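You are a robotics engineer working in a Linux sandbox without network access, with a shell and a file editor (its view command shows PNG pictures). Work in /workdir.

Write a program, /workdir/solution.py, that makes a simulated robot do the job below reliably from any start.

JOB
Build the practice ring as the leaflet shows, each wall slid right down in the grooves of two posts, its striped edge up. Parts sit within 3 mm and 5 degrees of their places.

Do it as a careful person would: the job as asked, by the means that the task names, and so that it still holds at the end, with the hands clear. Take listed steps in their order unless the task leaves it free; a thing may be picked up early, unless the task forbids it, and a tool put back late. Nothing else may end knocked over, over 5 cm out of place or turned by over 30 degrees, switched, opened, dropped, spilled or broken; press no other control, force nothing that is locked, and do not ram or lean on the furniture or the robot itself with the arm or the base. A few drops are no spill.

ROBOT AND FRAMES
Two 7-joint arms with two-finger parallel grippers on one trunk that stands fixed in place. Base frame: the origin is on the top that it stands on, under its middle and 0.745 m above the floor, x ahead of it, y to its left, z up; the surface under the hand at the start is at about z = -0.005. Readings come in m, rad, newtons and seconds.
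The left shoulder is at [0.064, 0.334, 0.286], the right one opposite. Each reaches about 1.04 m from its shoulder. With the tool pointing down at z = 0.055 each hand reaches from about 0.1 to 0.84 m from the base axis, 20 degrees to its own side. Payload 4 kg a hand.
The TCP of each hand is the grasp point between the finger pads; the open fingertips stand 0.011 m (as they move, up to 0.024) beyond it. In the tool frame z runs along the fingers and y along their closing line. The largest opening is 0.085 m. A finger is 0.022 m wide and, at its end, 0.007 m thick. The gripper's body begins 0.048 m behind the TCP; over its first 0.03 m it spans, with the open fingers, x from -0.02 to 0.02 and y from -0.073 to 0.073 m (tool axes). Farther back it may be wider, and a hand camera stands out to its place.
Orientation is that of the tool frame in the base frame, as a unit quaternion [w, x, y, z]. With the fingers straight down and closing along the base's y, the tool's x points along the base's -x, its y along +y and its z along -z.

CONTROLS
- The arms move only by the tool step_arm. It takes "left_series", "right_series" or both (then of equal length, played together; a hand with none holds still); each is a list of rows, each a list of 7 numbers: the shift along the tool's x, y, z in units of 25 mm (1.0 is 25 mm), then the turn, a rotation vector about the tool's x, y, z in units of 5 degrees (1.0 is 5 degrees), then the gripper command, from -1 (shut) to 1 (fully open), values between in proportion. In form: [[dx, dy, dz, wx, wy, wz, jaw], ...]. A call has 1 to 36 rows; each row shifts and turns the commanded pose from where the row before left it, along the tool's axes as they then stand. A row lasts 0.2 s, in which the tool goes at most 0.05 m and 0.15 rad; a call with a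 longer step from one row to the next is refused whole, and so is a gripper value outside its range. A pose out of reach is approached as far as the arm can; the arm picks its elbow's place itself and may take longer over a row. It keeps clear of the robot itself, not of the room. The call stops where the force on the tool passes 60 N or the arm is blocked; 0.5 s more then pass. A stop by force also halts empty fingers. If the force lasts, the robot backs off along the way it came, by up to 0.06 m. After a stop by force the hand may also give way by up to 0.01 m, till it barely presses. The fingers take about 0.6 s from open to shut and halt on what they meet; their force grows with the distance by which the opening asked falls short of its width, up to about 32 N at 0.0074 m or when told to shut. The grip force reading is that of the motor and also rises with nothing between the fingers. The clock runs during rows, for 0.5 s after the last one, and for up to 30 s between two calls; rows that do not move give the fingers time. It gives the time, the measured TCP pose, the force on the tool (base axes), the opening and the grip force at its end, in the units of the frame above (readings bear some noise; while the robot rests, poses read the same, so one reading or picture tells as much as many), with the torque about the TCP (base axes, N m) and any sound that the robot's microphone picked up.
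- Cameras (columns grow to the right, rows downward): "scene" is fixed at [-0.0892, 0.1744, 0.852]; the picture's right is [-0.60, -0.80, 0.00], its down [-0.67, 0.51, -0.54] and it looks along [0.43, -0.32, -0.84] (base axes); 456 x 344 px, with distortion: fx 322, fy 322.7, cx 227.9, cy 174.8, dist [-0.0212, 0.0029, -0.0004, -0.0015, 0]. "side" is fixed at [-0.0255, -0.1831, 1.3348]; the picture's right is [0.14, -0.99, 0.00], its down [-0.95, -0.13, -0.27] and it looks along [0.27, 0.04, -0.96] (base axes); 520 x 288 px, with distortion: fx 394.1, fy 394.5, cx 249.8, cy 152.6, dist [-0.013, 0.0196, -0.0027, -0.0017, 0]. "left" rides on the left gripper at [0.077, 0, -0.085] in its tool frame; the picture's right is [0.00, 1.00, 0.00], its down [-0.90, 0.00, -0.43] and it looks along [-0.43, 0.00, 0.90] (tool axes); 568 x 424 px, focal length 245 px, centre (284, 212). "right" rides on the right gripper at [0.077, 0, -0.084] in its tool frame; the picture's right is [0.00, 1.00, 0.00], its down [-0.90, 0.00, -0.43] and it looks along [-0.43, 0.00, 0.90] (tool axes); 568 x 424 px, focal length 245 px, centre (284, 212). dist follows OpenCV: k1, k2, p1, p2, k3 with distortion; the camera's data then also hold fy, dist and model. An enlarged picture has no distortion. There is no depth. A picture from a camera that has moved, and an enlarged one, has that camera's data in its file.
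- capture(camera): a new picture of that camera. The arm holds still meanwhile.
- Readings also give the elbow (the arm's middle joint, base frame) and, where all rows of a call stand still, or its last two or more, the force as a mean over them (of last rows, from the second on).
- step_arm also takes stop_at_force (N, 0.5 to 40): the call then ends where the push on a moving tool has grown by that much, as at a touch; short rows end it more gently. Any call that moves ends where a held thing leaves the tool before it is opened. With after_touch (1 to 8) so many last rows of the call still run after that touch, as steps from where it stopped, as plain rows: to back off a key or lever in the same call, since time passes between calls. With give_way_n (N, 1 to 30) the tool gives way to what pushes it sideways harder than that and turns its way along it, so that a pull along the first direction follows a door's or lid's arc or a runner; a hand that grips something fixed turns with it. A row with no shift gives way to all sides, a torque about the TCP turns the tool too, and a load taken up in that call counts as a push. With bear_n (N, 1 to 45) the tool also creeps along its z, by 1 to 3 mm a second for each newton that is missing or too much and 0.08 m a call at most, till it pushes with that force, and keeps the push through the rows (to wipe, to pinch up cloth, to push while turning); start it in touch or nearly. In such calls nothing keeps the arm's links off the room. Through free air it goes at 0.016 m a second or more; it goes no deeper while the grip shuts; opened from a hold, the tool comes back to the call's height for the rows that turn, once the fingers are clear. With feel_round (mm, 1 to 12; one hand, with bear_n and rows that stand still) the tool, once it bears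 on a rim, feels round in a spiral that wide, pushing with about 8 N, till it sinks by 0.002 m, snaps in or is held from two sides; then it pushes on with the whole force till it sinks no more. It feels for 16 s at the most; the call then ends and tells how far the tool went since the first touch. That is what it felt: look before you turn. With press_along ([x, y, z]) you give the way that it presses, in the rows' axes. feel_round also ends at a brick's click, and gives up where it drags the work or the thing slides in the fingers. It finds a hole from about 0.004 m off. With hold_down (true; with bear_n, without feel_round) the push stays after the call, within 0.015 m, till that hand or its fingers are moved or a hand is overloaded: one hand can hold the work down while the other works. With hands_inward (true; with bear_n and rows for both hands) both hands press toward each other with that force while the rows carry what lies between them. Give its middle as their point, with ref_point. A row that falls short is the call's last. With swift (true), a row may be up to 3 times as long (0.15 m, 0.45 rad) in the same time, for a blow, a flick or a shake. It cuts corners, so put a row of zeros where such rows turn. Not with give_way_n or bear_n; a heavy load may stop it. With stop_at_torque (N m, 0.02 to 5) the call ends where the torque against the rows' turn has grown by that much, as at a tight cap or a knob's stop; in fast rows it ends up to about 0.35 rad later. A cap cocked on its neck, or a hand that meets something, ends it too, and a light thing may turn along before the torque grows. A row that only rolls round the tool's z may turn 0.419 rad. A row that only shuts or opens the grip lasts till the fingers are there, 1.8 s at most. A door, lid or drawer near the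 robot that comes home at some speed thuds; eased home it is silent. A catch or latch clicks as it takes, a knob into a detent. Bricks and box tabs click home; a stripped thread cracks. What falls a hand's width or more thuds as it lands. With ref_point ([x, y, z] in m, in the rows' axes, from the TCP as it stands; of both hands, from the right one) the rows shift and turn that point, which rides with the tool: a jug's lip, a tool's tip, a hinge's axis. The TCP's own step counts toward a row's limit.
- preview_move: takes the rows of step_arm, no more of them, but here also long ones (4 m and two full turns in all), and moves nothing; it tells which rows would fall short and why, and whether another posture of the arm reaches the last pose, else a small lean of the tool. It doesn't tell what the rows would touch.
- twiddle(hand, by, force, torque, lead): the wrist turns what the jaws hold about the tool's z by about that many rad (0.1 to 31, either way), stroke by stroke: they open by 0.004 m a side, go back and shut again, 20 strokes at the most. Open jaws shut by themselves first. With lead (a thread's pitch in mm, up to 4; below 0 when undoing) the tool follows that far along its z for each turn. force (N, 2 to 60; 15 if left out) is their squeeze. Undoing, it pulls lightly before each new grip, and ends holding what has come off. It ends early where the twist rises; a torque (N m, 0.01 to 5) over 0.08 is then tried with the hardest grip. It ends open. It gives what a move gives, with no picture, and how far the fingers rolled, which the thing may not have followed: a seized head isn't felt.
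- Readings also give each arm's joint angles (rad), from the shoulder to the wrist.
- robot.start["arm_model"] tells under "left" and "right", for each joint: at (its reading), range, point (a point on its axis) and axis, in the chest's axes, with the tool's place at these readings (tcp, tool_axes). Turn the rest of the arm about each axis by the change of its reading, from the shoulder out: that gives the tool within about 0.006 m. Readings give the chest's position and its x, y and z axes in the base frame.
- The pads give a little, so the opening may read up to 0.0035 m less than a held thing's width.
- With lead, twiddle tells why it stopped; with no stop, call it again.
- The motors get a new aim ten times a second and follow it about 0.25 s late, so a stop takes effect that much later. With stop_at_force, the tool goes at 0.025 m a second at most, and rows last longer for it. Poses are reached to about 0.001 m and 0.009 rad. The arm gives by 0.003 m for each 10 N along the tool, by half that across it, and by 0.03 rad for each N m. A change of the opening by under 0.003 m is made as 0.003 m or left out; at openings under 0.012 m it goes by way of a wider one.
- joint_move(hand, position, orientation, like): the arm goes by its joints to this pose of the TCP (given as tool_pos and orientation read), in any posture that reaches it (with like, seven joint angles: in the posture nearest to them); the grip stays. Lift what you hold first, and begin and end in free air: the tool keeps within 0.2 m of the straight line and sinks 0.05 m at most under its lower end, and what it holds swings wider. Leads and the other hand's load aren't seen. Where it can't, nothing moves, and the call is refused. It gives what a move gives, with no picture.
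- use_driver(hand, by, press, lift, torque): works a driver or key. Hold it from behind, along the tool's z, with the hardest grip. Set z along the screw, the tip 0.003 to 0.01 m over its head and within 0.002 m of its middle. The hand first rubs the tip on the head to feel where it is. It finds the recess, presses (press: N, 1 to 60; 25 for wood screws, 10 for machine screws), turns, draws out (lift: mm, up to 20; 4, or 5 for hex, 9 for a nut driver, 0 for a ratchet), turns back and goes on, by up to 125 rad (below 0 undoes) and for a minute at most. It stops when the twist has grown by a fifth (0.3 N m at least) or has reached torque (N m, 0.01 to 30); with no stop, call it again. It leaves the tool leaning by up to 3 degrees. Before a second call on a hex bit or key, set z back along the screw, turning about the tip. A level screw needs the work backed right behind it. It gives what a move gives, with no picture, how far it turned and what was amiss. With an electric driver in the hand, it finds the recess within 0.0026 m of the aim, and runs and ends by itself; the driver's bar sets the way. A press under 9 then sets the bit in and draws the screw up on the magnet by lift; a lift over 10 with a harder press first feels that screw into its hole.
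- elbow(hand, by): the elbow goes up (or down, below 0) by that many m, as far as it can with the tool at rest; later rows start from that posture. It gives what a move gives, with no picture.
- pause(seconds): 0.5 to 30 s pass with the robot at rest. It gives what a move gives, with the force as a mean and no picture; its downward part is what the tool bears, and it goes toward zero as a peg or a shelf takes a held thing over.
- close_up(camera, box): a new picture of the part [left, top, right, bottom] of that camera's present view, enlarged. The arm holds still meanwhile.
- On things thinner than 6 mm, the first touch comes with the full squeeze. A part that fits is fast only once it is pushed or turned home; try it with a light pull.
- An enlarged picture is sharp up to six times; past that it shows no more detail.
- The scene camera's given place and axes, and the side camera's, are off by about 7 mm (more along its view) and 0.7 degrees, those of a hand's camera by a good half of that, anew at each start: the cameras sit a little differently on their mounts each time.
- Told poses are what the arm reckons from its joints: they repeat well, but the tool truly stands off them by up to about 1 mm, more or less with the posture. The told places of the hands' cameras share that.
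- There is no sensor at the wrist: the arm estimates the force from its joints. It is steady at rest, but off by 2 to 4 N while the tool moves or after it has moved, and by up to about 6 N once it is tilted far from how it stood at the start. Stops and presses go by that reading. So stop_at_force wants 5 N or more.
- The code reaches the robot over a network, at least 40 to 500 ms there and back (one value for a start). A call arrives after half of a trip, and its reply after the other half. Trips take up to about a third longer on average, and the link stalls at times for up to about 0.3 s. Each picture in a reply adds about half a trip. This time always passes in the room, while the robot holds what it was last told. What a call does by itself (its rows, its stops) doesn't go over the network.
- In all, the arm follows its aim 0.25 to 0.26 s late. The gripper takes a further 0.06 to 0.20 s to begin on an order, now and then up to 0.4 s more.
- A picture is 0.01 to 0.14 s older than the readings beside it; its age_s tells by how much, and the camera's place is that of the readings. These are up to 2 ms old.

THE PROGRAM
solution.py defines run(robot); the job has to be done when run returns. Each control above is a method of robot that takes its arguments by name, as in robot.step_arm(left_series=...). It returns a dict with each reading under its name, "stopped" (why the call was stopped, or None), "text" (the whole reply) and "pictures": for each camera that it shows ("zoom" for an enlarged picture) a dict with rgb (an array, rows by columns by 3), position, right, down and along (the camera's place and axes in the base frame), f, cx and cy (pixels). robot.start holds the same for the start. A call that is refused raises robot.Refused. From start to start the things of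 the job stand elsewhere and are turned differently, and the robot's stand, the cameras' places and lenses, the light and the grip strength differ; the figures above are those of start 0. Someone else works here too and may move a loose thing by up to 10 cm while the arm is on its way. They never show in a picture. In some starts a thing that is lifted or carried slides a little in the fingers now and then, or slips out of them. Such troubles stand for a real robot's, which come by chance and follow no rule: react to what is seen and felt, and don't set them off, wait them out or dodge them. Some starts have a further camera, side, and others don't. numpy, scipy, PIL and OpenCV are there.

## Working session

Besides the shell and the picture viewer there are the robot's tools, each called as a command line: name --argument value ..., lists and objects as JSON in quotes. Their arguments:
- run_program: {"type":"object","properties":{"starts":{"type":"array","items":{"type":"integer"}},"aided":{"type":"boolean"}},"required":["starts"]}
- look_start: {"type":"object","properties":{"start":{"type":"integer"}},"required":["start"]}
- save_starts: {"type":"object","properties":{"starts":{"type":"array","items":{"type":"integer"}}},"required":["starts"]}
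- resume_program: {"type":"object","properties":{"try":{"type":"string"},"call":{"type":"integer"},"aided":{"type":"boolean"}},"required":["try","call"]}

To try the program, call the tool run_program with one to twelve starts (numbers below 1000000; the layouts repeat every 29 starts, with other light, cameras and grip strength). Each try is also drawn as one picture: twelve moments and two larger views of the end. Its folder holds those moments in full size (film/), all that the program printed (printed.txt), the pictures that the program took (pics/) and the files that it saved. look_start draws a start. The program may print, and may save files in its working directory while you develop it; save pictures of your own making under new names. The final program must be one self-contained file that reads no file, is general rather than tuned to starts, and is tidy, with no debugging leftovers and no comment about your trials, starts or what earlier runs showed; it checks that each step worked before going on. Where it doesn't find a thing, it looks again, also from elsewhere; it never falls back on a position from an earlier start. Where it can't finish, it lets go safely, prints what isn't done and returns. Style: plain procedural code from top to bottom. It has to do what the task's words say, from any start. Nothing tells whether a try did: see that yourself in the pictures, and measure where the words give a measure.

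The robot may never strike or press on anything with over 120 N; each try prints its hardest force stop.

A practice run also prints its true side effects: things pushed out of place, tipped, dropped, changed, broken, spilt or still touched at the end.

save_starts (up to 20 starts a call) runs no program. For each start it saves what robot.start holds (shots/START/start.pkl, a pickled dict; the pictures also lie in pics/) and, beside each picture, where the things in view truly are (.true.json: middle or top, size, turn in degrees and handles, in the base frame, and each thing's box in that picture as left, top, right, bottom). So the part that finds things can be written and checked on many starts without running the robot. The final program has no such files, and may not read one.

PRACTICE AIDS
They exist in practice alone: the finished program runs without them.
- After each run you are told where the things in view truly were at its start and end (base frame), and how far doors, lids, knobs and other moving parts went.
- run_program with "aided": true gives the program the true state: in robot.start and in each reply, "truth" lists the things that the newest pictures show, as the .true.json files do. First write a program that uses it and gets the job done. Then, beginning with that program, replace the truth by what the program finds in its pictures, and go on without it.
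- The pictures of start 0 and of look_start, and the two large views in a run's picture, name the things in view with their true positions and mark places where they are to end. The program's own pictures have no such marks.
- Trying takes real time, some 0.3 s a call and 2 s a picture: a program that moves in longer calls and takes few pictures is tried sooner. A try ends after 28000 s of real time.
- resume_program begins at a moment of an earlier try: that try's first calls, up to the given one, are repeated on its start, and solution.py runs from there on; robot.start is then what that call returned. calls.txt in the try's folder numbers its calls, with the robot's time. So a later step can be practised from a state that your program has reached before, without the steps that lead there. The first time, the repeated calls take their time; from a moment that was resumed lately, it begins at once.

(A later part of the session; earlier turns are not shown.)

```bash
cd /workdir && cat src/80* src/90*
```

```text
# ---------------------------------------------------------------- handling the parts

#DBG<
def wrench(job, hand):
    return np.r_[job["reading"][hand + "_wrist_force"], job["reading"][hand + "_moment"]]
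#DBG>


def sight_part(job, hand, part):
    """Measures a resting part from where the hand stands. Returns the view, or None if it is gone."""
    view = zoom_on(job, hand, part, 14)
    pose, share = fit_part([view], part["kind"], part["pose"], 3 * MM, resting_slack(part["pose"]))
    log(job, "sight", part["kind"], share, mmdeg(inv(part["pose"]) @ pose))  #DBG
    if share < 0.55:
        return None
    part["pose"], part["in hand"] = pose, inv(view["tool"]) @ pose
    return view


def lift(job, hand):
    """Takes the hand straight up until it and what it holds are clear of the kit."""
    points, held = hand_points(job["opening"][hand]), job["held"][hand]
    if held:
        points = np.vstack([points, apply(held["in hand"], box_corners(HALF[held["kind"]]))])
    return follow(job, hand, glide(job["aim"][hand], raised(job, job["aim"][hand], points), 0.012), rest=1)


def let_go(job, hand):
    part = job["held"][hand]
    if part:
        job["held"][hand], part["measured"] = None, False
        set_opening(job, hand, gape(part["width"]))
        lift(job, hand)


def measure_held(job, hand):
    """Looks whether the part has slid since it was gripped. Tells whether its place is known."""
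    part = job["held"][hand]
    if part["kind"] == "wall":
        return True
    view = look_closely(job, hand, np.vstack([solid_of(part), solid_of(part) - 0.02 * UP]), 10)
    view["open"][:] = 1
    seen = fit_held(view, part["kind"], part.get("seen in hand", part["in hand"]))
    log(job, "held", *job_debug.pop("held", [None]))  #DBG
    if seen is None:
        return False
    slide = seen @ inv(part.setdefault("seen in hand", seen))
    corners = apply(part["in hand"], box_corners(HALF[part["kind"]]))
    if norm(apply(slide, corners) - corners, axis=1).max() > 1.2 * MM:
        part["in hand"], part["seen in hand"] = slide @ part["in hand"], seen
        part["pose"] = view["tool"] @ part["in hand"]
    return True


def pick(job, plan):
    """Grips the part, if it is still where it was seen, and lifts it. Tells whether that worked."""
    hand, part, grip = plan["hand"], plan["part"], plan["grip"]
    job["opening"][hand] = gape(grip["width"])
    if not travel(job, hand, raised(job, part["pose"] @ grip["pose"], hand_points(job["opening"][hand]))):
        job["failed"].append((hand, part["pose"] @ grip["pose"]))
        return False
    if not any(can_follow(job, hand, way) for way in ways(job, hand, plan["tool"])):
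        job["failed"].append((hand, plan["tool"]))
        return False
    part["measured"] = False
    if not sight_part(job, hand, part):
        return False
    tool = part["pose"] @ grip["pose"]
    down = glide(job["aim"][hand], tool, 0.01)
    if not (can_follow(job, hand, down) and follow(job, hand, down, rest=2, stop_at_force=9)):
        job["failed"].append((hand, tool))
    elif sight_part(job, hand, part) and norm((part["pose"] @ grip["pose"] - tool)[:3, 3]) < 3 * MM:
        set_opening(job, hand, 0)
        log(job, "gripped", opening_now(job, hand), wrench(job, hand))  #DBG
        if abs(opening_now(job, hand) - grip["width"]) < 2.5 * MM:
            if not sight_part(job, hand, part):
                part["in hand"] = inv(grip["pose"])
            job["held"][hand], part["width"] = part, grip["width"]
            part.pop("seen in hand", None)
            measure_held(job, hand)
            return lift(job, hand) and measure_held(job, hand)
        job["failed"].append((hand, tool))
        set_opening(job, hand, gape(grip["width"]))
    lift(job, hand)
    return False


def bring(job, hand, pose, step, stop_at_force=None):
    """Moves the held part straight toward a pose in the board's frame.

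    Returns how far above that pose it ends, which is infinite if it has slipped out.
    """
    part = job["held"][hand]
    if part:
        goal = job["board"] @ pose @ inv(part["in hand"])
        follow(job, hand, glide(job["aim"][hand], goal, step), rest=2, stop_at_force=stop_at_force)
        log(job, "bring", (pose[:3, 3] * 1000).round(1), "off", mmdeg(inv(job["board"] @ pose) @ part["pose"]), wrench(job, hand))  #DBG
    return (part["pose"] - job["board"] @ pose)[2, 3] if job["held"][hand] else np.inf


def feed_in(job, plan):
    """Lines the held part up by sight and lowers it by feel. Tells whether it went home."""
    hand, part, place, goal = plan["hand"], plan["part"], plan["place"], plan["goal"]
    entry = place["entry"]
    over = shift(z=entry + 0.028) @ goal
    if not travel(job, hand, job["board"] @ over @ inv(part["in hand"])):
        return False
    for aside in np.array([(0, 0), (0, 0), (0, 0.9), (0, -0.9), (1, 0), (-1, 0), (0, 1.8), (0, -1.8), (2, 0), (-2, 0)]) * MM:
        if not (job["held"][hand] and measure_held(job, hand)):
            return False
        refit_board(job, hand)
        aim = goal @ shift(*aside)
        if not entry:
            return bring(job, hand, shift(z=-MM) @ aim, 1.5 * MM, 7) < 8 * MM
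        if (bring(job, hand, shift(z=entry + 3 * MM) @ aim, 3 * MM, 7) < 1.6 * MM
                and bring(job, hand, shift(z=entry - 3.5 * MM) @ aim, 1.2 * MM, 7) < 1.6 * MM):
            if place["let go"]:
                return True
            left = bring(job, hand, shift(z=-2 * MM) @ aim, 2.5 * MM, 10)
            if left < min(0.5 * entry, 0.026):
                return True
        bring(job, hand, over, 8 * MM)
    return False


def put_down(job, hand):
    """Sets down what the hand still holds, on a free spot if it gets there."""
    part = job["held"][hand]
    if not part:
        return
    tools = [job["board"] @ place["pose"] @ spin @ inv(part["in hand"]) for upright in (True, False)
             for place in free_places(job, part, rest_places(job, part["kind"], upright)) for spin in (np.eye(4), frame(yaw=np.pi))]
    known = {}
    for tool in sorted(tools, key=lambda tool: hold_cost(job, hand, tool, part["width"], part, known))[:4]:
        if not job["held"][hand] or travel(job, hand, shift(z=0.04) @ tool):
            break
    if job["held"][hand]:
        fall = solid_of(part)[:, 2].min() - table_height(job)
        follow(job, hand, glide(job["aim"][hand], shift(z=-fall) @ job["aim"][hand], 1.5 * MM), stop_at_force=7)
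        let_go(job, hand)


def misfit(job, hand, place):
    """The pose of the part at this place, seen from where the hand stands, against its proper one."""
    part = place["part"]
    refit_board(job, hand)
    part["pose"] = proper = job["board"] @ place["pose"]
    view = zoom_on(job, hand, part, 20)
    slack = {"lid": (1, 1, 3, 80, 80, 30), "tyre": (0.5, 0.5, 3, 10, 10, 0), "post": (0.5, 0.5, 3, 2, 2, 30),
             "wall": (0.5, 0.01, 3, 0.1, 30, 0.1)}[part["kind"]]
    fits = [fit_part([view], part["kind"], shift(z=high * MM) @ proper, 3 * MM, np.array(slack) / 1000) for high in (0, 3, 6, 10)]
    pose, share = fits[0] if fits[0][1] > 0.6 else max(fits, key=lambda fit: fit[1])
    log(job, "misfit", place["name"], share, mmdeg(inv(proper) @ pose))  #DBG
    return inv(proper) @ pose if share > 0.4 else None


def press_home(job, hand, place, off):
    """Presses with the fingertips on the side of the part that stands highest."""
    half = HALF[place["kind"]]
    spot = np.r_[half[:2] * np.clip(20 * off[2, :2], -0.6, 0.6) * (place["kind"] in ("lid", "wall")), half[2]]
    opening = job["opening"][hand] = 0.016 if place["kind"] == "tyre" else 0
    tools = [job["board"] @ place["pose"] @ tool_down(spot, k * np.pi / 2) @ shift(z=-fingertip(opening)) for k in range(4)]
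    tool = min(tools, key=lambda tool: hold_cost(job, hand, shift(z=0.006) @ tool, opening, place["part"], {}))
    if travel(job, hand, shift(z=0.03) @ tool):
        follow(job, hand, glide(job["aim"][hand], shift(z=-3 * MM) @ tool, 1.5 * MM), stop_at_force=12)
        lift(job, hand)


def is_home(off):
    return off is not None and norm(off[:3, 3]) < 1.8 * MM and norm(to_vector(off)[3:]) < 3.5 * DEG


def check_place(job, hand, place):
    """Makes sure that the part sits right, pressing it home if need be. Else it counts as loose."""
    part, proper = place["part"], job["board"] @ place["pose"]
    part["seated"] = part["measured"] = True
    part["pose"] = proper
    if part["kind"] != "wall" and is_home(misfit(job, hand, place)):
        return True
    outward = unit((proper - job["board"])[:3, 3] * [1, 1, 0])
    for slant in (0.7, -0.7, 0.5):
        hand = look_at(job, proper[:3, 3], 0.25, [hand], unit(slant * outward - UP)) or hand
        off = misfit(job, hand, place)
        if is_home(off):
            return True
        if off is not None and slant != 0.5:
            press_home(job, hand, place, off)
    place["part"], part["seated"], part["measured"] = None, False, False
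    return False


def check_ring(job):
    """Looks the finished ring over. Tells for each place whether its part sits right."""
    hand = look_at(job, job["board"][:3, 3], 0.26) or job["busy"]
    doubtful = [place for place in job["places"] if not is_home(misfit(job, hand, place))]
    return [check_place(job, hand, place) for place in doubtful]


def carry_out(job, plan):
    hand, place = plan["hand"], plan["place"]
    if pick(job, plan) and feed_in(job, plan):
        let_go(job, hand)
        if place["name"]:
            place["part"] = plan["part"]
            check_place(job, hand, place)
    elif job["held"][hand]:
        job["failed"].append((hand, plan["tool"]))
        put_down(job, hand)
# ---------------------------------------------------------------- the job

def new_job(robot):
    """What the program knows about the robot and the table."""
    cells = ground_grid(AREA_LOW, AREA_HIGH, MAP_CELL, 0).shape[:2]
    job = {"robot": robot, "reading": robot.start, "busy": None, "calibrated": set(), "board": None,
           "parts": [], "holder": [], "places": ring_places(), "failed": [], "last seen": {},
           "clutter": np.full(cells, len(MAP_LEVELS), np.uint8), "looked at": np.zeros(cells, bool)}
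    for hand in HANDS:
        picture, tool = robot.start["pictures"][hand], tool_now(job, hand)
        outward = tool[:3, 3] - SHOULDER[hand]
        parked = frame(SHOULDER[hand] * [1, 1, 0], np.arctan2(outward[1], outward[0])) @ tool_down((0.36, 0, 0.7), np.pi, 45 * DEG)
        for name, value in (("aim", tool), ("opening", FULL_OPENING), ("held", None), ("park", parked),
                            ("mount", np.eye(4)), ("camera error", np.eye(4)), ("cast", np.zeros(3, np.float32))):
            job.setdefault(name, {})[hand] = value
        view = make_view(job, hand, picture)
        job["mount"][hand] = inv(tool) @ view["told"]
        job.setdefault("lens", {})[hand] = {"f": view["f"], "centre": view["centre"]}
    update_map(job, [])
    return job


def prepare(job):
    """Finds the board, calibrates the cameras on it and takes stock of the table."""
    for hand in HANDS:
        raise_elbow(job, hand)
        follow(job, hand, glide(job["aim"][hand], shift(z=max(0, 0.39 - job["aim"][hand][2, 3])) @ job["aim"][hand]))
        park(job, hand)
    for hand in HANDS:
        if job["board"] is None:
            job["board"] = find_board(job, hand)
    for y in (0, -0.2, 0.2, -0.4, 0.4, -0.6, 0.6):
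        if job["board"] is None:
            hand = look_at(job, np.array([0.35, y, ROUGH_TABLE]), 0.52, HANDS)
            job["board"] = find_board(job, hand) if hand else None
    if job["board"] is None:
        return False
    views = []
    for hand in HANDS[::-1] * 2:
        if hand not in job["calibrated"] and norm(job["board"][:2, 3] - SHOULDER[hand][:2]) < 0.62:
            views += calibrate(job, hand)
    if views:
        job["table hues"] = table_hues(job, views)
        for kind in HALF:
            note_upright(job, views, kind)
        update_map(job, views)
    return bool(views)


def build(job):
    """Fills the places in the leaflet's order, then checks them all once more."""
    for _ in range(40):
        if all(place["part"] for place in job["places"]) and all(check_ring(job)):
            return
        kind = next(place["kind"] for place in job["places"] if not place["part"])
        if not all(gather(job, each) for each in HALF):
            return
        plan = choose(job, [part for part in parts_of(job, kind) if not part["seated"]],
                      [place for place in job["places"] if place["kind"] == kind and not place["part"]])
        if plan is None:
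            log(job, "NO PLAN")  #DBG
            return
        log(job, "PLAN", kind, plan["place"]["name"], plan["hand"], plan["cost"], mmdeg(plan["part"]["pose"]), round(norm(lean_and_yaw(plan["grip"]["pose"])[0]) / DEG))  #DBG
        carry_out(job, plan)


def run(robot):
    calls = [0]  #DBG
    robot = Counted(robot, calls)  #DBG
    job = new_job(robot)
    job["calls"] = calls  #DBG
    try:
        if prepare(job):
            build(job)
    except robot.Refused as refusal:
        print("The robot refused a call:", refusal)
    finally:  #DBG
        save_debug(job)  #DBG
    if job["busy"]:
        put_down(job, job["busy"])
        park(job, job["busy"])
    missing = [place["name"] for place in job["places"] if not place["part"]]
    print("Not in place: " + ", ".join(missing) if missing else "The ring is built.")
    save_debug(job)  #DBG
```

```bash
cd /workdir && cat src/70* src/55*
```

```text
# ---------------------------------------------------------------- looking around

def look_at(job, target, distance, hands=None, sight=-UP):
    """Brings a hand's camera over the target, looking about along sight. Returns that hand."""
    options = []
    for hand in sorted(hands or job["calibrated"]):
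        job["opening"][hand] = FULL_OPENING
        points = hand_points(FULL_OPENING)[::3]
        for yaw, pitch, slant in itertools.product(range(0, 360, 30), (-15, 5, 25, 45), (-0.42, -0.05)):
            pose = tool_down((0, 0, 0), yaw * DEG, pitch * DEG)
            line = pose[:3, :3] @ unit([slant, 0, 1])
            pose = raised(job, shift(*target - distance * line - apply(pose, CAMERA_PLACE)) @ pose, points)
            cost = reach_cost(job, hand, pose) + 3 * norm(line - sight) + 0.4 * abs(pitch * DEG)
            if cost < np.inf:
                cost += crowding(job, apply(pose, points))
                cost += 0.1 * norm(to_vector(inv(job["aim"][hand]) @ pose)[3:]) if hand == job["busy"] else 1
                options.append((cost, hand, pose))
    for cost, hand, pose in sorted(options, key=lambda option: option[0])[:6]:
        if cost < 7 and travel(job, hand, pose):
            return hand
    return None


def find_board(job, hand):
    """The board's rough pose from a wide view of this hand, or None."""
    view = look(job, hand)
    return fit_board(view, spot_board(view, table_height(job) + BOARD_THICK), rough=True)


def set_board(job, board):
    """Notes the board's pose. What sits in it goes along."""
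    for part in job["parts"]:
        if part["seated"]:
            part["pose"] = board @ inv(job["board"]) @ part["pose"]
    job["board"] = board


def refit_board(job, hand):
    """Measures the board from where the hand stands. Tells whether it was seen."""
    view = look(job, hand)
    view["open"] *= 1 - silhouette(view, [apply(pose, box_corners(half)) for pose, half, _ in kit_boxes(job)], 0.012)
    board = fit_board(view, job["board"])
    if board is None:
        board = fit_board(view, job["board"], rough=True)
    if board is None:
        board = find_board(job, hand)
    log(job, "board", job_debug["board share"], None if board is None else mmdeg(inv(job["board"]) @ board))  #DBG
    if board is not None:
        set_board(job, board)
    return board is not None


def calibrate(job, hand):
    """Looks at the board from several sides to learn how the camera sits. Returns the views."""
    middle = job["board"][:3, 3]
    outward = middle - SHOULDER[hand]
    views, boards = [], []
    for roll, pitch, distance, aside in ((-130, 0, 0.30, 0), (-65, 20, 0.34, 0.04), (0, 5, 0.42, 0),
                                         (65, -10, 0.28, -0.04), (130, 12, 0.32, 0)):
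        pose = tool_down((0, 0, 0), np.arctan2(outward[1], outward[0]) + np.pi + roll * DEG, pitch * DEG)
        pose[:3, 3] = middle - apply(pose, CAMERA_PLACE + [0, aside, 0] + distance * unit([-0.17, 0, 1]))
        if reach_cost(job, hand, pose) < np.inf and travel(job, hand, pose):
            view = look(job, hand)
            board = fit_board(view, job["board"], rough=True, lean=0.03)
            if board is None:
                board = fit_board(view, spot_board(view, middle[2]), rough=True, lean=0.03)
            if board is not None:
                views.append(view)
                boards.append(board)
    if len(views) < 3:
        return []
    error, board, worst = calibrate_on_board(views, boards)
    log(job, "calibrated", hand, len(views), worst, mmdeg(error), mmdeg(board))  #DBG
    if worst > 8:
        return []
    set_board(job, board)
    job["calibrated"].add(hand)
    job["camera error"][hand] = error
    for view in views:
        view["pose"] = view["told"] @ error
    job["cast"][hand] = colour_cast(views, board)
    for view in views:
        view["hues"] -= job["cast"][hand]
    return views


def zoom_on(job, hand, part, margin=8):
    """An enlarged picture of the part, with what stands before it masked out."""
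    view = look_closely(job, hand, solid_of(part), margin)
    eye = view["pose"][:3, 3]
    nearer = [solid_of(other) for other in job["parts"] if other is not part and other["kind"] in ("post", "wall")
              and norm((other["pose"][:3, 3] - eye)[:2]) < norm((part["pose"][:3, 3] - eye)[:2])]
    if part["kind"] != "wall":
        view["open"] *= 1 - silhouette(view, nearer, 0.004)
    return view


def stands_upright(part):
    return part["pose"][2, 2] > 0.995


def settle(kind, views, pose):
    """Of the poses with the same outline, the one that the part's markings bear out, or None."""
    if kind == "post":
        return orient_post(views, pose)
    if kind == "lid":
        def green(option):
            top = apply(option, HALF[kind][2] * UP)
            return sum(float(sample(colour_mask(view, "green"), pixels(view, [top]))[0]) - 0.4
                       for view in views if unit(view["pose"][:3, 3] - top) @ option[:3, 2] > 0.25)
        return max((pose, pose @ turn(x=np.pi)), key=green)
    if pose[2, 2] < 0:
        pose = pose @ turn(x=np.pi)
    if kind == "tyre" and pose[2, 2] < 0.995:
        return pose @ frame(yaw=np.arctan2(pose[2, 1], pose[2, 0]))
    return pose


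def inspect(job, part):
    """Measures a resting part from close by. Tells whether it is there and is what it seemed."""
    kind, views, hands = part["kind"], [], None
    upright = stands_upright(part)
    for sight in SIGHTS[:3 if upright else 4]:
        hand = look_at(job, part["pose"][:3, 3], 0.26 if kind == "wall" else 0.21, hands, sight)
        if hand is None:
            continue
        hands = [hand]
        views.append(zoom_on(job, hand, part, 20))
        update_map(job, [look(job, hand)])
        if not upright and len(views) < 3:
            continue
        if kind == "wall":
            guesses = [part["pose"] @ shift(x=along * MM) for along in (0, -9, 9, -18, 18, -27, 27)]
        else:
            guesses = [part["pose"] @ frame(yaw=yaw * DEG) for yaw in range(0, 90, 18)]
        if kind == "lid" and not upright:
            guesses = [settle(kind, views, guess) for guess in guesses]
        slack = resting_slack(part["pose"]) if upright else np.repeat([5 * MM, 0.2], 3)
        pose, share = max((fit_part(views, kind, guess, 6 * MM, slack) for guess in guesses), key=lambda fit: fit[1])
        log(job, "inspect", kind, hand, len(views), share, mmdeg(pose))  #DBG
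        pose = settle(kind, views, pose) if share > (0.75 if len(views) == 1 else 0.6) else None
        if pose is not None:
            part["pose"] = pose
            return True
        if share < 0.35:
            break
    return False


def parts_of(job, kind):
    return [part for part in job["parts"] if part["kind"] == kind]


def lacking(job, kind):
    return sum(place["kind"] == kind for place in job["places"]) - sum(part["measured"] for part in parts_of(job, kind))


def note_part(job, kind, pose):
    """Adds a part that may be there, unless one is known at that place."""
    if box_distance([(part["pose"], HALF[kind], 0) for part in parts_of(job, kind)], pose[None, :3, 3]) > 6 * MM:
        job["parts"].append({"kind": kind, "pose": pose, "real": False, "measured": False, "seated": False})
        log(job, "noted", kind, mmdeg(pose))  #DBG


def note_upright(job, views, kind):
    for pose in spot_walls(job, views) if kind == "wall" else spot_parts(job, views, kind):
        note_part(job, kind, pose)


def inspect_noted(job, kind):
    """Measures the parts that need it and drops those that aren't there."""
    for part in parts_of(job, kind):
        if part["measured"]:
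            continue
        if lacking(job, kind) and inspect(job, part):
            part["measured"] = part["real"] = True
            if kind == "wall" and stands_upright(part) and not on_board(job, part["pose"][:3, 3]):
                job["holder"] = [slot for slot in job["holder"] if norm((slot - part["pose"])[:2, 3]) > 0.02] + [part["pose"]]
        else:
            forget(job, part)


def survey(job, spot):
    """Wide views of a spot on the table from several sides."""
    views, hands = [], None
    for sight in SIGHTS:
        hand = look_at(job, np.r_[spot, table_height(job)], 0.38, hands, sight)
        if hand:
            hands = [hand]
            views.append(look(job, hand))
    return views


def gather(job, kind):
    """Searches, further and further out, until all parts of this kind are found and measured."""
    inspect_noted(job, kind)
    start = job["last seen"].get(kind, job["board"][:2, 3])
    spots = start + ground_grid((-0.44, -0.44), (0.45, 0.45), 0.22, 0).reshape(-1, 3)[:, :2]
    for spot in spots[np.argsort(norm(spots - start, axis=1))]:
        if not lacking(job, kind):
            break
        if spot[0] < -0.05 or clutter_distance(job, np.array([[*spot, 0.2]])) < -0.04:
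            continue
        views = survey(job, spot)
        if len(views) < 2:
            continue
        note_upright(job, views, kind)
        update_map(job, views)
        inspect_noted(job, kind)
        for pose in spot_fallen(job, views, kind, spot)[:4 + lacking(job, kind)] if lacking(job, kind) else []:
            log(job, "fallen", kind, job_debug["scores"])  #DBG
            note_part(job, kind, pose)
            inspect_noted(job, kind)
        update_map(job, views)
    return not lacking(job, kind)
# ---------------------------------------------------------------- measuring a part

def outline_edges(half, eye, change, spacings, rounding=0.0):
    """The outline of a box with rounded edges, as seen from the eye (in the box's frame)."""
    edges = []
    for axis, signs in itertools.product(range(3), itertools.product((-1.0, 1.0), repeat=2)):
        corner, along = np.insert(signs, axis, 0), np.eye(3)[axis]
        if np.sum(corner * eye > half) == 1:
            out = unit(np.cross(along, corner * half - eye))
            out *= np.sign(out @ corner)
            middle = corner * (half - rounding) + rounding * out
            edges.append(line_edge(middle - along * half, middle + along * half, out, 0, change, spacings[axis], 0.08))
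    return np.vstack(edges)


def part_edges(kind, view, pose):
    """The edges of a part that this view can show."""
    half, eye = HALF[kind], apply(inv(pose), view["pose"][:3, 3])
    top = np.copysign(half[2], eye[2]) * UP
    if kind == "lid" and unit(eye)[2] > 0.25:
        return np.vstack([square_edges(top, 0.02057, BLUE, DARK), square_edges(top, 0.01035, GREEN, BLUE)])
    if kind == "lid":
        return outline_edges(half, eye, (1, 1, 1), np.full(3, 2 * MM))
    if kind == "tyre":
        angles, yellower = np.arange(0, 360, 9) * DEG, (3, 3, -6.5)
        hole, rim = arc_edge(top, TYRE_HOLE, angles, 0, yellower), arc_edge(top, half[0], angles, yellower, 0)
        rim[rim[:, 6:9] @ eye > half[0], 2] *= -1
        return np.vstack([hole[hole[:, 6:9] @ unit(eye) < 0.15], rim])
    if kind == "post":
        edges = outline_edges(half - 0.05 * MM, eye, (-3, 8, 5), np.array([0.8, 0.8, 2]) * MM, 0.6 * MM)
        return edges[abs(edges[:, :2]).min(axis=1) > 3.5 * MM]
    edges = outline_edges(half, eye, (-1, -2, -3), np.array([3, 0.4, 3]) * MM, 0.2 * MM)
    return edges[edges[:, 2] > 0.01]


def symmetric(kind):
    """Turns that leave the part's outline as it is."""
    return [frame(yaw=k * np.pi / 2) @ turn(x=flip) for flip in (0, np.pi) for k in range(0, 4, 2 if kind == "wall" else 1)]


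def fit_part(views, kind, guess, reach, slack):
    """The part's pose near the guess and the share of its edges that the views bear out."""
    finest = 0.7 * MM if len(views) == 1 else 1.5 * MM
    reaches = [width for width in np.array([12, 6, 3, 1.5, 0.7]) * MM if finest <= width <= reach] + [finest]
    if kind == "post":
        views = [dict(view, tint=np.minimum(redness(view), 0.8)) for view in views]
    if kind == "tyre":
        slack = slack * [1, 1, 1, 1, 1, 0]
    found = fit_edges(views, guess, lambda view, pose: part_edges(kind, view, pose), reaches, slack)  #DBG
    record(views, kind=kind, guess=guess, reach=reach, slack=slack, pose=found[0], share=found[1])  #DBG
    return found  #DBG
    return fit_edges(views, guess, lambda view, pose: part_edges(kind, view, pose), reaches, slack)


def resting_slack(pose):
    """How far a part that keeps its tilt may be off, in its own axes."""
    upright = pose[2, :3] ** 2
    return np.r_[4 * MM * (1 - upright) + 0.6 * MM, 0.2 * upright + 0.001]


def fit_held(view, kind, in_hand):
    """Where a part sits in the fingers, allowing for its having slid. None if it isn't seen."""
    closing = in_hand[1, :3] ** 2
    slack = np.r_[3 * MM * (1 - closing) + 0.2 * MM, 0.004 * closing + 0.003]
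    best, best_score = None, 0.5
    for tip, drop in itertools.product((0, -5, 5, -10, 10, -16, 16), (0, 4, -4, 8, 12, -8, 16, 20, 24, -12)):
        guess = shift(z=-drop * MM) @ view["tool"] @ turn(y=tip * DEG) @ in_hand
        pose, share = fit_part([view], kind, guess, 3 * MM, slack)
        score = share - 0.6 * norm(to_vector(inv(view["tool"] @ in_hand) @ pose)[3:])
        if score > best_score + 0.02:
            best, best_score = inv(view["tool"]) @ pose, score
            job_debug["held"] = (round(float(share), 2), mmdeg(inv(in_hand) @ best))  #DBG
        if best_score > 0.9 or (best_score > 0.65 and norm(best[:3, 3] - in_hand[:3, 3]) < 0.3 * MM and drop < -8):
            break
    return best


def unevenness(view, pose, middle, along, across, normal):
    """How much a groove-sized patch differs from the face beside it, or None if it is hidden."""
    sight = unit(apply(inv(pose), view["pose"][:3, 3]) - middle)
    steps = np.array([-2, -1, 0, 1, 2, -6.5, -5, 5, 6.5]) * MM
    points = middle + steps[:, None, None] * across + np.linspace(-2, 2, 5)[:, None] * MM * along
    where = pixels(view, apply(pose, points))
    if sight @ normal < 0.3 or sample(view["open"], where).min() < 0.99:
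        return None
    values = sample(view["hues"], where).mean(axis=1)
    return norm(values[:5] - np.median(values[5:], axis=0), axis=1).mean()


def orient_post(views, pose):
    """Turns a fitted post so that its grooves lie where the views show them. None if unclear."""
    sites = []
    for out, end in itertools.product(SIDES, (-1, 1)):
        across = np.cross(UP, out)
        sites += [(0.0073 * out + 0.037 * end * UP, out, across, end * UP), (0.01 * out + 0.031 * end * UP, UP, across, out),
                  (0.01 * out + 0.01 * end * UP, UP, across, out)]
    seen = [(site[0], unevenness(view, pose, *site)) for view in views for site in sites]
    seen = [(middle, np.clip(np.log(value / 0.1 + 1e-6), -1, 1)) for middle, value in seen if value is not None]
    job_debug["sites"] = [((m * 1000).round().tolist(), round(float(v), 2)) for m, v in seen]  #DBG
    scored = []
    for spin in symmetric("post"):
        grooved = [max(x, y) > 0.005 and z > -0.023 for x, y, z in (apply(inv(spin), middle) for middle, _ in seen)]
        scored.append((sum(value for (_, value), yes in zip(seen, grooved) if yes), pose @ spin))
    scored.sort(key=lambda item: -item[0])
    job_debug["grooves"] = [round(float(s), 2) for s, _ in scored]  #DBG
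    return scored[0][1] if scored[0][0] - scored[1][0] > 0.7 else None
```

```bash
cd /workdir && cat src/50* src/30*
```

```text
# ---------------------------------------------------------------- finding the parts

def table_height(job):
    return ROUGH_TABLE if job["board"] is None else job["board"][2, 3] - BOARD_THICK


def on_board(job, points):
    return np.abs(apply(inv(job["board"]), points)[..., :2]).max(axis=-1) < BOARD_HALF


def redness(view):
    return view["hues"][..., 0] - 0.5 * np.clip(view["hues"][..., 1], 0.1, 0.7)


def colour_mask(view, name):
    """How well each pixel has the named colour, from 0 to 1."""
    red, yellow, light = np.moveaxis(view["hues"], -1, 0)
    if name == "red":
        return ramp(redness(view), 0.3, 0.5)
    if name == "green":
        return ramp(-red, 0.12, 0.22) * ramp(yellow, 0.02, 0.12)
    if name == "blue":
        return ramp(-red, 0.03, 0.1) * ramp(-yellow, -0.05, 0.03)
    if name == "yellow":
        return ramp(yellow, 0.42, 0.52) * ramp(-red, -0.36, -0.28) * ramp(light, 3.9, 4.3)
    if name == "lid":
        black = ramp(-light, -4.0, -3.7) * ramp(-yellow, -0.3, -0.22) * ramp(-red, -0.3, -0.2)
        return np.max([colour_mask(view, "green"), colour_mask(view, "blue"), black], axis=0)
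    if name == "white":
        return ramp(-abs(yellow - 0.1), -0.12, -0.06) * ramp(-abs(red - 0.06), -0.14, -0.07) * ramp(light, 4.2, 5.1)
    return ramp(-light, -4.35, -4.0)


def plan_view(views, grid, name):
    """The colour's share at each grid point over the views that see it, and how many do."""
    total, count = 0, 0
    for view in views:
        both = sample(np.dstack([colour_mask(view, name) * view["open"], view["open"]]), pixels(view, grid))
        total, count = total + both[..., 0], count + both[..., 1]
    return total / np.maximum(count, 1), count


def ring_mean(plan, cell, inner, outer):
    steps = np.arange(-int(outer / cell), int(outer / cell) + 1) * cell
    radius = np.hypot(*np.meshgrid(steps, steps))
    ring = ((radius >= inner) & (radius <= outer)).astype(np.float32)
    return cv2.filter2D(plan, -1, ring / ring.sum())


def peaks(score, grid, least, apart):
    """Rows and columns of the best scores, best first."""
    score, found = score.copy(), []
    while score.max() > least and len(found) < 8:
        found.append(np.unravel_index(score.argmax(), score.shape))
        score[norm(grid[..., :2] - grid[found[-1]][:2], axis=-1) < apart] = 0
    return found


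def spot_parts(job, views, kind, low=AREA_LOW, high=AREA_HIGH):
    """Rough poses of the lids, tyres or standing posts that the views agree on, best first."""
    cell = 0.003 if kind == "post" else 0.002
    grid = ground_grid(low, high, cell, table_height(job) + HALF[kind][2])
    grid[..., 2] += BOARD_THICK * on_board(job, grid)
    top = grid + HALF[kind][2] * UP
    if kind == "lid":
        (green, count), (blue, _) = plan_view(views, top, "green"), plan_view(views, top, "blue")
        score = np.minimum(ring_mean(green, cell, 0, 0.009), ring_mean(blue, cell, 0.015, 0.019))
        score -= ring_mean(blue, cell, 0.031, 0.035)
    elif kind == "tyre":
        (yellow, count), (dark, _) = plan_view(views, top, "yellow"), plan_view(views, top, "dark")
        score = np.minimum(ring_mean(yellow, cell, 0.008, 0.014), 0.2 + ring_mean(dark, cell, 0, 0.004))
        score -= ring_mean(yellow, cell, 0.025, 0.029)
    else:
        levels = [plan_view(views, grid + height * UP, "red") for height in np.linspace(-0.03, 0.035, 5)]
        count = np.min([level[1] for level in levels], axis=0)
        score = np.min([ring_mean(level[0], cell, 0, 0.009) for level in levels], axis=0)
        score -= 0.5 * np.min([ring_mean(level[0], cell, 0.018, 0.024) for level in levels], axis=0)
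    job_debug["scores"] = [round(float(score[at]), 2) for at in peaks(score * (count > 1.5), grid, 0.3, 0.02)]  #DBG
    return [frame(grid[at]) for at in peaks(score * (count > 1.5), grid, 0.55, 0.02)]


def spot_walls(job, views, low=AREA_LOW, high=AREA_HIGH):
    """Rough poses of the walls that stand in the holder, found by their bright top edges."""
    cell = 0.002
    grid = ground_grid(low, high, cell, table_height(job) + HOLDER_FLOOR + 2 * HALF["wall"][2])
    white, count = plan_view(views, grid, "white")
    white = cv2.morphologyEx(white, cv2.MORPH_TOPHAT, np.ones((7, 7), np.uint8))
    patch = ground_grid((-0.11, -0.11), (0.111, 0.111), cell, 0)
    score, yaws = np.zeros_like(white), np.zeros_like(white)
    for yaw in np.arange(0, 180, 1.5) * DEG:
        along, across = np.moveaxis(abs(apply(frame(yaw=-yaw), patch))[..., :2], -1, 0)
        strip = ramp(-across, -0.003, -0.001) * np.where(along < HALF["wall"][0], 1.0, -1.0 * (along < 0.108))
        flanks = (abs(across - 0.008) < 0.002) & (along < HALF["wall"][0])
        match = cv2.filter2D(white, -1, strip / strip[strip > 0].sum() - flanks / flanks.sum())
        yaws[match > score] = yaw
        score = np.maximum(score, match)
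    walls = []
    job_debug["scores"] = []  #DBG
    while score.max() > 0.25 and len(walls) < 4:
        job_debug["scores"].append(round(float(score.max()), 2))  #DBG
        at = np.unravel_index(score.argmax(), score.shape)
        walls.append(frame(grid[at] - HALF["wall"][2] * UP, float(yaws[at])))
        score[np.all(abs(apply(inv(walls[-1]), grid))[..., :2] < (0.19, 0.02), axis=-1)] = 0
    job_debug["scores"].append(round(float(score.max()), 2))  #DBG
    return walls


def spot_fallen(job, views, kind, around):
    """Rough poses of parts that lie anyhow, best first.

    They are sought in the space that has the part's colour in all the views.
    """
    cell, low = 0.003, np.r_[around[:2] - 0.2, table_height(job)]
    grid = low + cell * np.moveaxis(np.indices((134, 134, 34)), 0, -1)
    share, count = plan_view(views, grid, {"post": "red", "tyre": "yellow"}.get(kind, kind))
    space = ramp(share, 0.6, 0.95) * (count > 1.5)
    for pose, half, _ in floor_boxes(job) + kit_boxes(job):
        space[np.all(abs(apply(inv(pose), grid)) < half, axis=-1)] = 0
    if np.sum(space > 0.6) < 20:
        return []
    inner = box_points(0, HALF[kind] - 2.5 * MM, 0.01)
    if kind == "tyre":
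        inner[:, :2] = unit(inner[:, :2]) * (HALF[kind][0] - 2.5 * MM)
    points = np.vstack([inner, inner * (HALF[kind] + 7 * MM) / (HALF[kind] - 2.5 * MM)])
    weights = np.repeat([1, -0.6], len(inner)) / len(inner)
    chance = np.random.default_rng(0)
    places, turns = chance.choice(grid[space > 0.6], 1200), Rotation.from_quat(chance.normal(size=(1200, 4))).as_matrix()
    space, scores = 0.6 * space + 0.4 * gaussian_filter(space, 1.5), np.full(len(places), -1.0)
    for step in np.geomspace(1, 0.06, 160):
        tried_places = places + step * chance.normal(0, 0.008, places.shape)
        tried_turns = Rotation.from_rotvec(step * chance.normal(0, 0.5, places.shape)).as_matrix() @ turns
        where = (tried_turns @ points.T + (tried_places - low)[..., None]) / cell
        tried = map_coordinates(space, np.moveaxis(where, 1, 0), order=1) @ weights
        better = tried > scores
        places[better], turns[better], scores[better] = tried_places[better], tried_turns[better], tried[better]
        keep = np.argsort(-scores)[:max(300, int(0.99 * len(scores)))]
        places, turns, scores = places[keep], turns[keep], scores[keep]
    found = []
    job_debug["scores"] = []  #DBG
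    for place, spin, score in zip(places, turns, scores):
        if score > 0.42 and all(norm(place - pose[:3, 3]) > 0.018 for pose in found):
            found.append(frame(place))
            found[-1][:3, :3] = spin
            job_debug["scores"].append(round(float(score), 2))  #DBG
    return found


# ---------------------------------------------------------------- what stands in the way

def solid_of(part):
    return apply(part["pose"], box_corners(HALF[part["kind"]]))


def table_hues(job, views):
    """The table's hues, taken from a band around the board."""
    ring = ground_grid((-0.2, -0.2), (0.2, 0.2), 0.01, -BOARD_THICK).reshape(-1, 3)
    ring = apply(job["board"], ring[np.abs(ring[:, :2]).max(axis=1) > 0.14])
    return np.median(np.vstack([sample(view["hues"], pixels(view, ring))[sample(view["open"], pixels(view, ring)) > 0.99]
                                for view in views]), axis=0)


def update_map(job, views):
    """Clears the space through which the views see the table or the kit. The rest is clutter."""
    grid = ground_grid(AREA_LOW, AREA_HIGH, MAP_CELL, table_height(job))
    known = [solid_of(part) for part in job["parts"]]
    known += [apply(pose, box_corners(half)) for pose, half, _ in floor_boxes(job)[1:] + kit_boxes(job, job["parts"])]
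    for view in views:
        off = view["hues"] - job["table hues"]
        table = (abs(off[..., 0] - 0.03) < 0.09) & (abs(off[..., 1] - 0.06) < 0.125)
        table = cv2.morphologyEx(table.astype(np.uint8), cv2.MORPH_OPEN, np.ones((3, 3), np.uint8))
        _, labels, stats, _ = cv2.connectedComponentsWithStats(table)
        table = (table > 0) & (stats[labels, cv2.CC_STAT_AREA] > 500)
        clear = np.maximum(table, silhouette(view, known, 0.012)) * view["open"]
        job["looked at"] |= sample(view["open"], pixels(view, grid)) > 0.5
        for level, height in enumerate(MAP_LEVELS):
            unsure = job["clutter"] > level
            through = sample(clear, pixels(view, grid[unsure] + height * UP)) > 0.5
            job["clutter"][unsure] = np.where(through, level, job["clutter"][unsure])
    clutter = cv2.morphologyEx(job["clutter"] * job["looked at"], cv2.MORPH_OPEN, np.ones((3, 3), np.uint8))
    # The room's walls may stand anywhere outside the outline of the bare table and the robot.
    bare = cv2.morphologyEx((job["clutter"] == 0).astype(np.uint8), cv2.MORPH_OPEN, np.ones((9, 9), np.uint8))
    if bare.any():
        _, labels, stats, _ = cv2.connectedComponentsWithStats(bare)
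        table = np.argwhere(labels == 1 + stats[1:, cv2.CC_STAT_AREA].argmax())
        robot = (box_corners((0.2, 0.5, 0))[:, :2] - AREA_LOW) / MAP_CELL
        outline = cv2.convexHull(np.vstack([table, robot])[:, ::-1].astype(np.int32))
        clutter[cv2.fillConvexPoly(np.zeros_like(bare), outline, 1) == 0] = len(MAP_LEVELS) + 1
    job_debug["clutter"] = clutter  #DBG
    job["room"] = np.array([cv2.distanceTransform((clutter <= level).astype(np.uint8), cv2.DIST_L2, 5)
                            - cv2.distanceTransform((clutter > level).astype(np.uint8), cv2.DIST_L2, 5)
                            for level in range(len(MAP_LEVELS) + 1)]).clip(-99, 99) * MAP_CELL


def floor_boxes(job):
    """The table and the board as boxes: (pose, half size, rounding)."""
    boxes = [(shift(z=table_height(job) - 1), (3, 3, 1), 0)]
    if job["board"] is not None:
        boxes.append((job["board"] @ shift(z=-BOARD_THICK / 2), (BOARD_HALF, BOARD_HALF, BOARD_THICK / 2), 0))
    return boxes


def kit_boxes(job, skip=()):
    """The peg, the holder and the parts."""
    if job["board"] is None:
        return []
    boxes = [(job["board"] @ shift(*PEG, PEG_HEIGHT / 2), (0.005, 0.005, PEG_HEIGHT / 2), 0)]
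    boxes += [(slot @ shift(z=-0.027), (0.06, 0.022, 0.013), 0) for slot in job["holder"]]
    return boxes + [(part["pose"], HALF[part["kind"]], 0) for part in job["parts"]
                    if not any(part is other for other in skip)]


def robot_boxes():
    """The arms' feet and the mast between them."""
    boxes = [(shift(z=0.02), (0, 0, 0.03), 0.055), (shift(-0.02, 0, 0.098), (0.09, 0.027, 0.014), 0),
             (shift(-0.095, 0, 0.45) @ turn(y=-15.5 * DEG), (0, 0, 0.36), 0.024)]
    for x, y, z in SHOULDER.values():
        boxes += [(shift(x, y), (0.055, 0.055, 0.008), 0), (shift(x, y, 0.1), (0, 0, 0.12), 0.048),
                  (shift(x, y, z), (0, 0, 0.02), 0.072)]
    return boxes


def box_distance(boxes, points):
    """The least distance from the points to the boxes, below zero inside one."""
    least, middle = 1.0, points.mean(axis=0)
    spread = norm(points - middle, axis=1).max()
    for pose, half, rounding in boxes:
        if norm(np.maximum(abs((middle - pose[:3, 3]) @ pose[:3, :3]) - half, 0)) - rounding - spread < min(least, 0.04):
            beyond = abs((points - pose[:3, 3]) @ pose[:3, :3]) - half
            least = min(least, np.min(norm(np.maximum(beyond, 0), axis=1) + np.minimum(beyond.max(axis=1), 0)) - rounding)
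    return least


def clutter_distance(job, points):
    """The least level distance from the points to the mapped clutter."""
    level = np.searchsorted(MAP_LEVELS[1:], points[:, 2] - table_height(job))
    level[points[:, 2] - table_height(job) > MAP_LEVELS[-1]] = len(MAP_LEVELS)
    cells = np.clip(((points[:, :2] - AREA_LOW) / MAP_CELL).round().astype(int), 0, np.array(job["clutter"].shape) - 1)
    return job["room"][level, cells[:, 0], cells[:, 1]].min()
# ---------------------------------------------------------------- pictures

def box_corners(half, middle=(0, 0, 0)):
    return np.array(list(itertools.product((-1, 1), repeat=3))) * half + middle


def box_points(middle, half, spacing):
    """Points all over a box's surface."""
    axes = [np.linspace(-size, size, int(np.ceil(2 * size / spacing)) + 1) for size in half]
    points = np.stack(np.meshgrid(*axes), -1).reshape(-1, 3)
    return points[np.any(abs(points) > np.array(half) - 1e-9, axis=1)] + middle


def fingertip(opening):
    """How far the fingertips stand beyond the TCP."""
    return np.sqrt(0.057 ** 2 - (opening / 2 - 0.006) ** 2) - 0.0342


def finger_boxes(opening):
    """The fingers and their links as (middle, half size) in the tool frame."""
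    tip, inner = fingertip(opening), opening / 2
    boxes = [((0, 0, -0.063), (0.02, 0.073, 0.015))]
    for width, outer, near, far in ((0.011, inner + 0.008, tip - 0.012, tip),
                                    (0.011, inner + 0.016, tip - 0.037, tip - 0.012),
                                    (0.02, min(inner + 0.04, 0.075), tip - 0.052, tip - 0.037),
                                    (0.02, min(inner + 0.06, 0.08), -0.05, tip - 0.052)):
        for side in (-1, 1):
            boxes.append(((0, side * (inner + outer) / 2, (near + far) / 2),
                          (width, (outer - inner) / 2, (far - near) / 2)))
    return boxes


def pixels(view, points):
    local = (np.asarray(points, float) - view["pose"][:3, 3]) @ view["pose"][:3, :3]
    return local[..., :2] / np.maximum(local[..., 2:], 0.002) * view["f"] + view["centre"]


def sample(image, where, outside=0.0):
    """The image's values at pixel places, which may come in an array of any shape."""
    flat = np.clip(where.reshape(-1, 2), -9, 9999).astype(np.float32)
    grid = np.vstack([flat, np.zeros((-len(flat) % 512 or 512, 2), np.float32)]).reshape(-1, 512, 2)
    values = cv2.remap(image, grid, None, cv2.INTER_LINEAR, borderValue=(outside,) * 3)
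    return values.reshape(-1, *image.shape[2:])[:len(flat)].reshape(where.shape[:-1] + image.shape[2:])


def silhouette(view, solids, grow=0.0):
    """A mask of the convex solids (arrays of corners), grown by an angle of view."""
    mask = np.zeros(view["rgb"].shape[:2], np.uint8)
    for corners in solids:
        hull = cv2.convexHull(np.clip(pixels(view, corners) * 16, -3e5, 3e5).round().astype(np.int32))
        cv2.fillConvexPoly(mask, hull, 1, shift=4)
        if grow:
            cv2.polylines(mask, [hull], True, 1, int(2 * grow * view["f"]) + 1, shift=4)
    return mask.astype(np.float32)


def hues(rgb):
    """Log ratios red to green and green to blue, and log brightness."""
    logs = np.log(np.asarray(rgb, np.float32) + 4)
    return np.stack([logs[..., 0] - logs[..., 1], logs[..., 1] - logs[..., 2], logs.mean(axis=-1)], -1)


def make_view(job, hand, picture):
    """A hand camera's picture with its corrected pose and a mask of what the fingers leave free."""
    told = frame(picture["position"])
    axes = np.column_stack([picture["right"], picture["down"], picture["along"]])
    told[:3, :3] = Rotation.from_matrix(axes).as_matrix()
    view = {"hand": hand, "rgb": np.asarray(picture["rgb"], np.float32), "f": picture["f"],
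            "centre": np.array([picture["cx"], picture["cy"]]) - 0.5,
            "told": told, "pose": told @ job["camera error"][hand], "tool": told @ inv(job["mount"][hand])}
    view["hues"] = hues(cv2.GaussianBlur(view["rgb"], (0, 0), 0.7)) - job["cast"][hand]
    fingers = [apply(view["tool"], box_corners(half, middle)) for middle, half in finger_boxes(opening_now(job, hand))]
    view["open"] = 1 - silhouette(view, fingers, 0.012 if hand in job["calibrated"] else 0.06)
    view["call"], view["cast"] = job.get("calls", [0])[0], job["cast"][hand]  #DBG
    return view


def look(job, hand):
    return make_view(job, hand, job["robot"].capture(camera=hand)["pictures"][hand])


def look_closely(job, hand, points, margin=8):
    """An enlarged picture of the part of the hand's view that holds these points."""
    whole = dict(job["lens"][hand], pose=tool_now(job, hand) @ job["mount"][hand] @ job["camera error"][hand])
    where = np.clip(pixels(whole, points), 0, PICTURE_SIZE)
    share = np.clip(np.max((np.ptp(where, axis=0) + 2 * margin) / PICTURE_SIZE), 1 / 6, 1)
    if share > 0.85:
        return look(job, hand)
    size = share * PICTURE_SIZE
    corner = np.clip((where.min(axis=0) + where.max(axis=0) - size) / 2, 0, PICTURE_SIZE - size)
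    box = [int(round(value)) for value in (*corner, *corner + size)]
    return make_view(job, hand, job["robot"].close_up(camera=hand, box=box)["pictures"]["zoom"])


def ramp(values, low, high):
    return np.clip((values - low) / (high - low), 0, 1)


def ground_grid(low, high, cell, height):
    """Points of a level grid, x down the rows and y along them."""
    x, y = np.meshgrid(np.arange(low[0], high[0], cell), np.arange(low[1], high[1], cell), indexing="ij")
    return np.dstack([x, y, np.full_like(x, height)])


# ---------------------------------------------------------------- fitting models to edges
# An edge model has a row for each sample: place, direction along, direction out, colour change.

def line_edge(start, end, out, inside, outside, spacing=2 * MM, trim=0.12):
    start, end = np.asarray(start, float), np.asarray(end, float)
    shares = np.linspace(trim, 1 - trim, max(3, int(norm(end - start) / spacing)))[:, None]
    rest = np.r_[unit(end - start), out, unit(np.subtract(outside, inside))]
    return np.hstack([start + shares * (end - start), np.tile(rest, (len(shares), 1))])


def square_edges(middle, half, inside, outside, spacing=2 * MM):
    return np.vstack([line_edge(middle + half * (out - along), middle + half * (out + along), out, inside, outside, spacing)
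                      for out, along in zip(SIDES, np.roll(SIDES, 1, axis=0))])


def arc_edge(middle, radius, angles, inside, outside):
    out = np.column_stack([np.cos(angles), np.sin(angles), 0 * angles])
    change = np.tile(unit(np.subtract(outside, inside)), (len(out), 1))
    return np.hstack([middle + radius * out, np.cross(UP, out), out, change])


def find_edges(view, pose, edges, reach):
    """Looks across each sample, up to reach pixels, for the colour change that it stands for."""
    where = pixels(view, apply(pose, edges[:, :3]))
    along = unit(pixels(view, apply(pose, edges[:, :3] + 1e-4 * edges[:, 3:6])) - where)
    across = along[:, ::-1] * [-1, 1]
    out = pixels(view, apply(pose, edges[:, :3] + 1e-4 * edges[:, 6:9])) - where
    across *= np.where(np.sum(across * out, axis=1) < 0, -1, 1)[:, None]
    steps = np.arange(-reach - 2, reach + 2.01, 0.5)
    lines = where[:, None] + across[:, None] * steps[:, None]
    colours = sum(sample(view["rgb"], lines + k * along[:, None]) for k in (-1.5, 0, 1.5)) / 3
    each, change, weight = np.arange(len(edges)), edges[:, 9:], 1 - 0.3 * (steps / reach) ** 2
    if "tint" in view:
        # The edge lies where the part's own tint ends, whatever colour lies beyond.
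        tint = sum(sample(view["tint"], lines + k * along[:, None]) for k in (-1.5, 0, 1.5)) / 3
        fall = -gaussian_filter1d(tint, 2, axis=1, order=1) * (np.roll(tint, 4, axis=1) > 0.35)
        best = np.argmax((fall * weight)[:, 4:-4], axis=1) + 4
        change = unit(colours[each, best + 3] - colours[each, best - 3]) * (fall[each, best, None] > 0.02)
        weight = abs(steps - steps[best, None]) < 1.6
    slope = 2 * gaussian_filter1d(np.einsum("nsc,nc->ns", colours, change), 1.6, axis=1, order=1)
    best = np.argmax((slope * weight)[:, 4:-4], axis=1) + 4
    before, peak, after = (slope[each, best + k] for k in (-1, 0, 1))
    offset = steps[best] + np.clip(0.25 * (before - after) / np.minimum(before - 2 * peak + after, -1e-6), -1, 1)
    seen = sample(view["open"], lines[:, ::3]).min(axis=1) > 0.99
    return where + across * offset[:, None], across, seen, seen & (peak > 3)


def fit_edges(views, pose, model, reaches, slack):
    """Refines a pose so that the model's edges meet the pictures'.

    model(view, pose) gives the edges, reaches are the search widths in turn, and slack says how
    far each of the six coordinates may be off. Returns the pose and the share of edges met.
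    """
    change, met, count = np.zeros(6), 0, 0
    for reach in reaches:
        found, count = [], 0
        for view in views:
            now = pose @ from_vector(change * slack)
            edges = model(view, now)
            width = max(2.0, reach * view["f"] / norm(now[:3, 3] - view["pose"][:3, 3]))
            where, across, seen, good = find_edges(view, now, edges, width)
            found.append((view, edges[good, :3], where[good], across[good] / (width / 5)))
            count += seen.sum()
        if sum(len(item[1]) for item in found) < 12:
            return pose, 0.0

        def misses(guess):
            moved = pose @ from_vector(guess * slack)
            return np.concatenate([np.sum((pixels(view, apply(moved, points)) - where) * across, axis=1)
                                   for view, points, where, across in found])

        for _ in range(8):
            miss = misses(change)
            slopes = np.column_stack([(misses(change + 1e-3 * axis) - miss) / 1e-3 for axis in np.eye(6)])
            weighted = slopes.T / (1 + miss ** 2) / 4
            change -= np.linalg.solve(weighted @ slopes + np.eye(6), weighted @ miss + change)
        met = np.sum(np.abs(misses(change)) < 2)
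    return pose @ from_vector(change * slack), met / max(count, 40)
```

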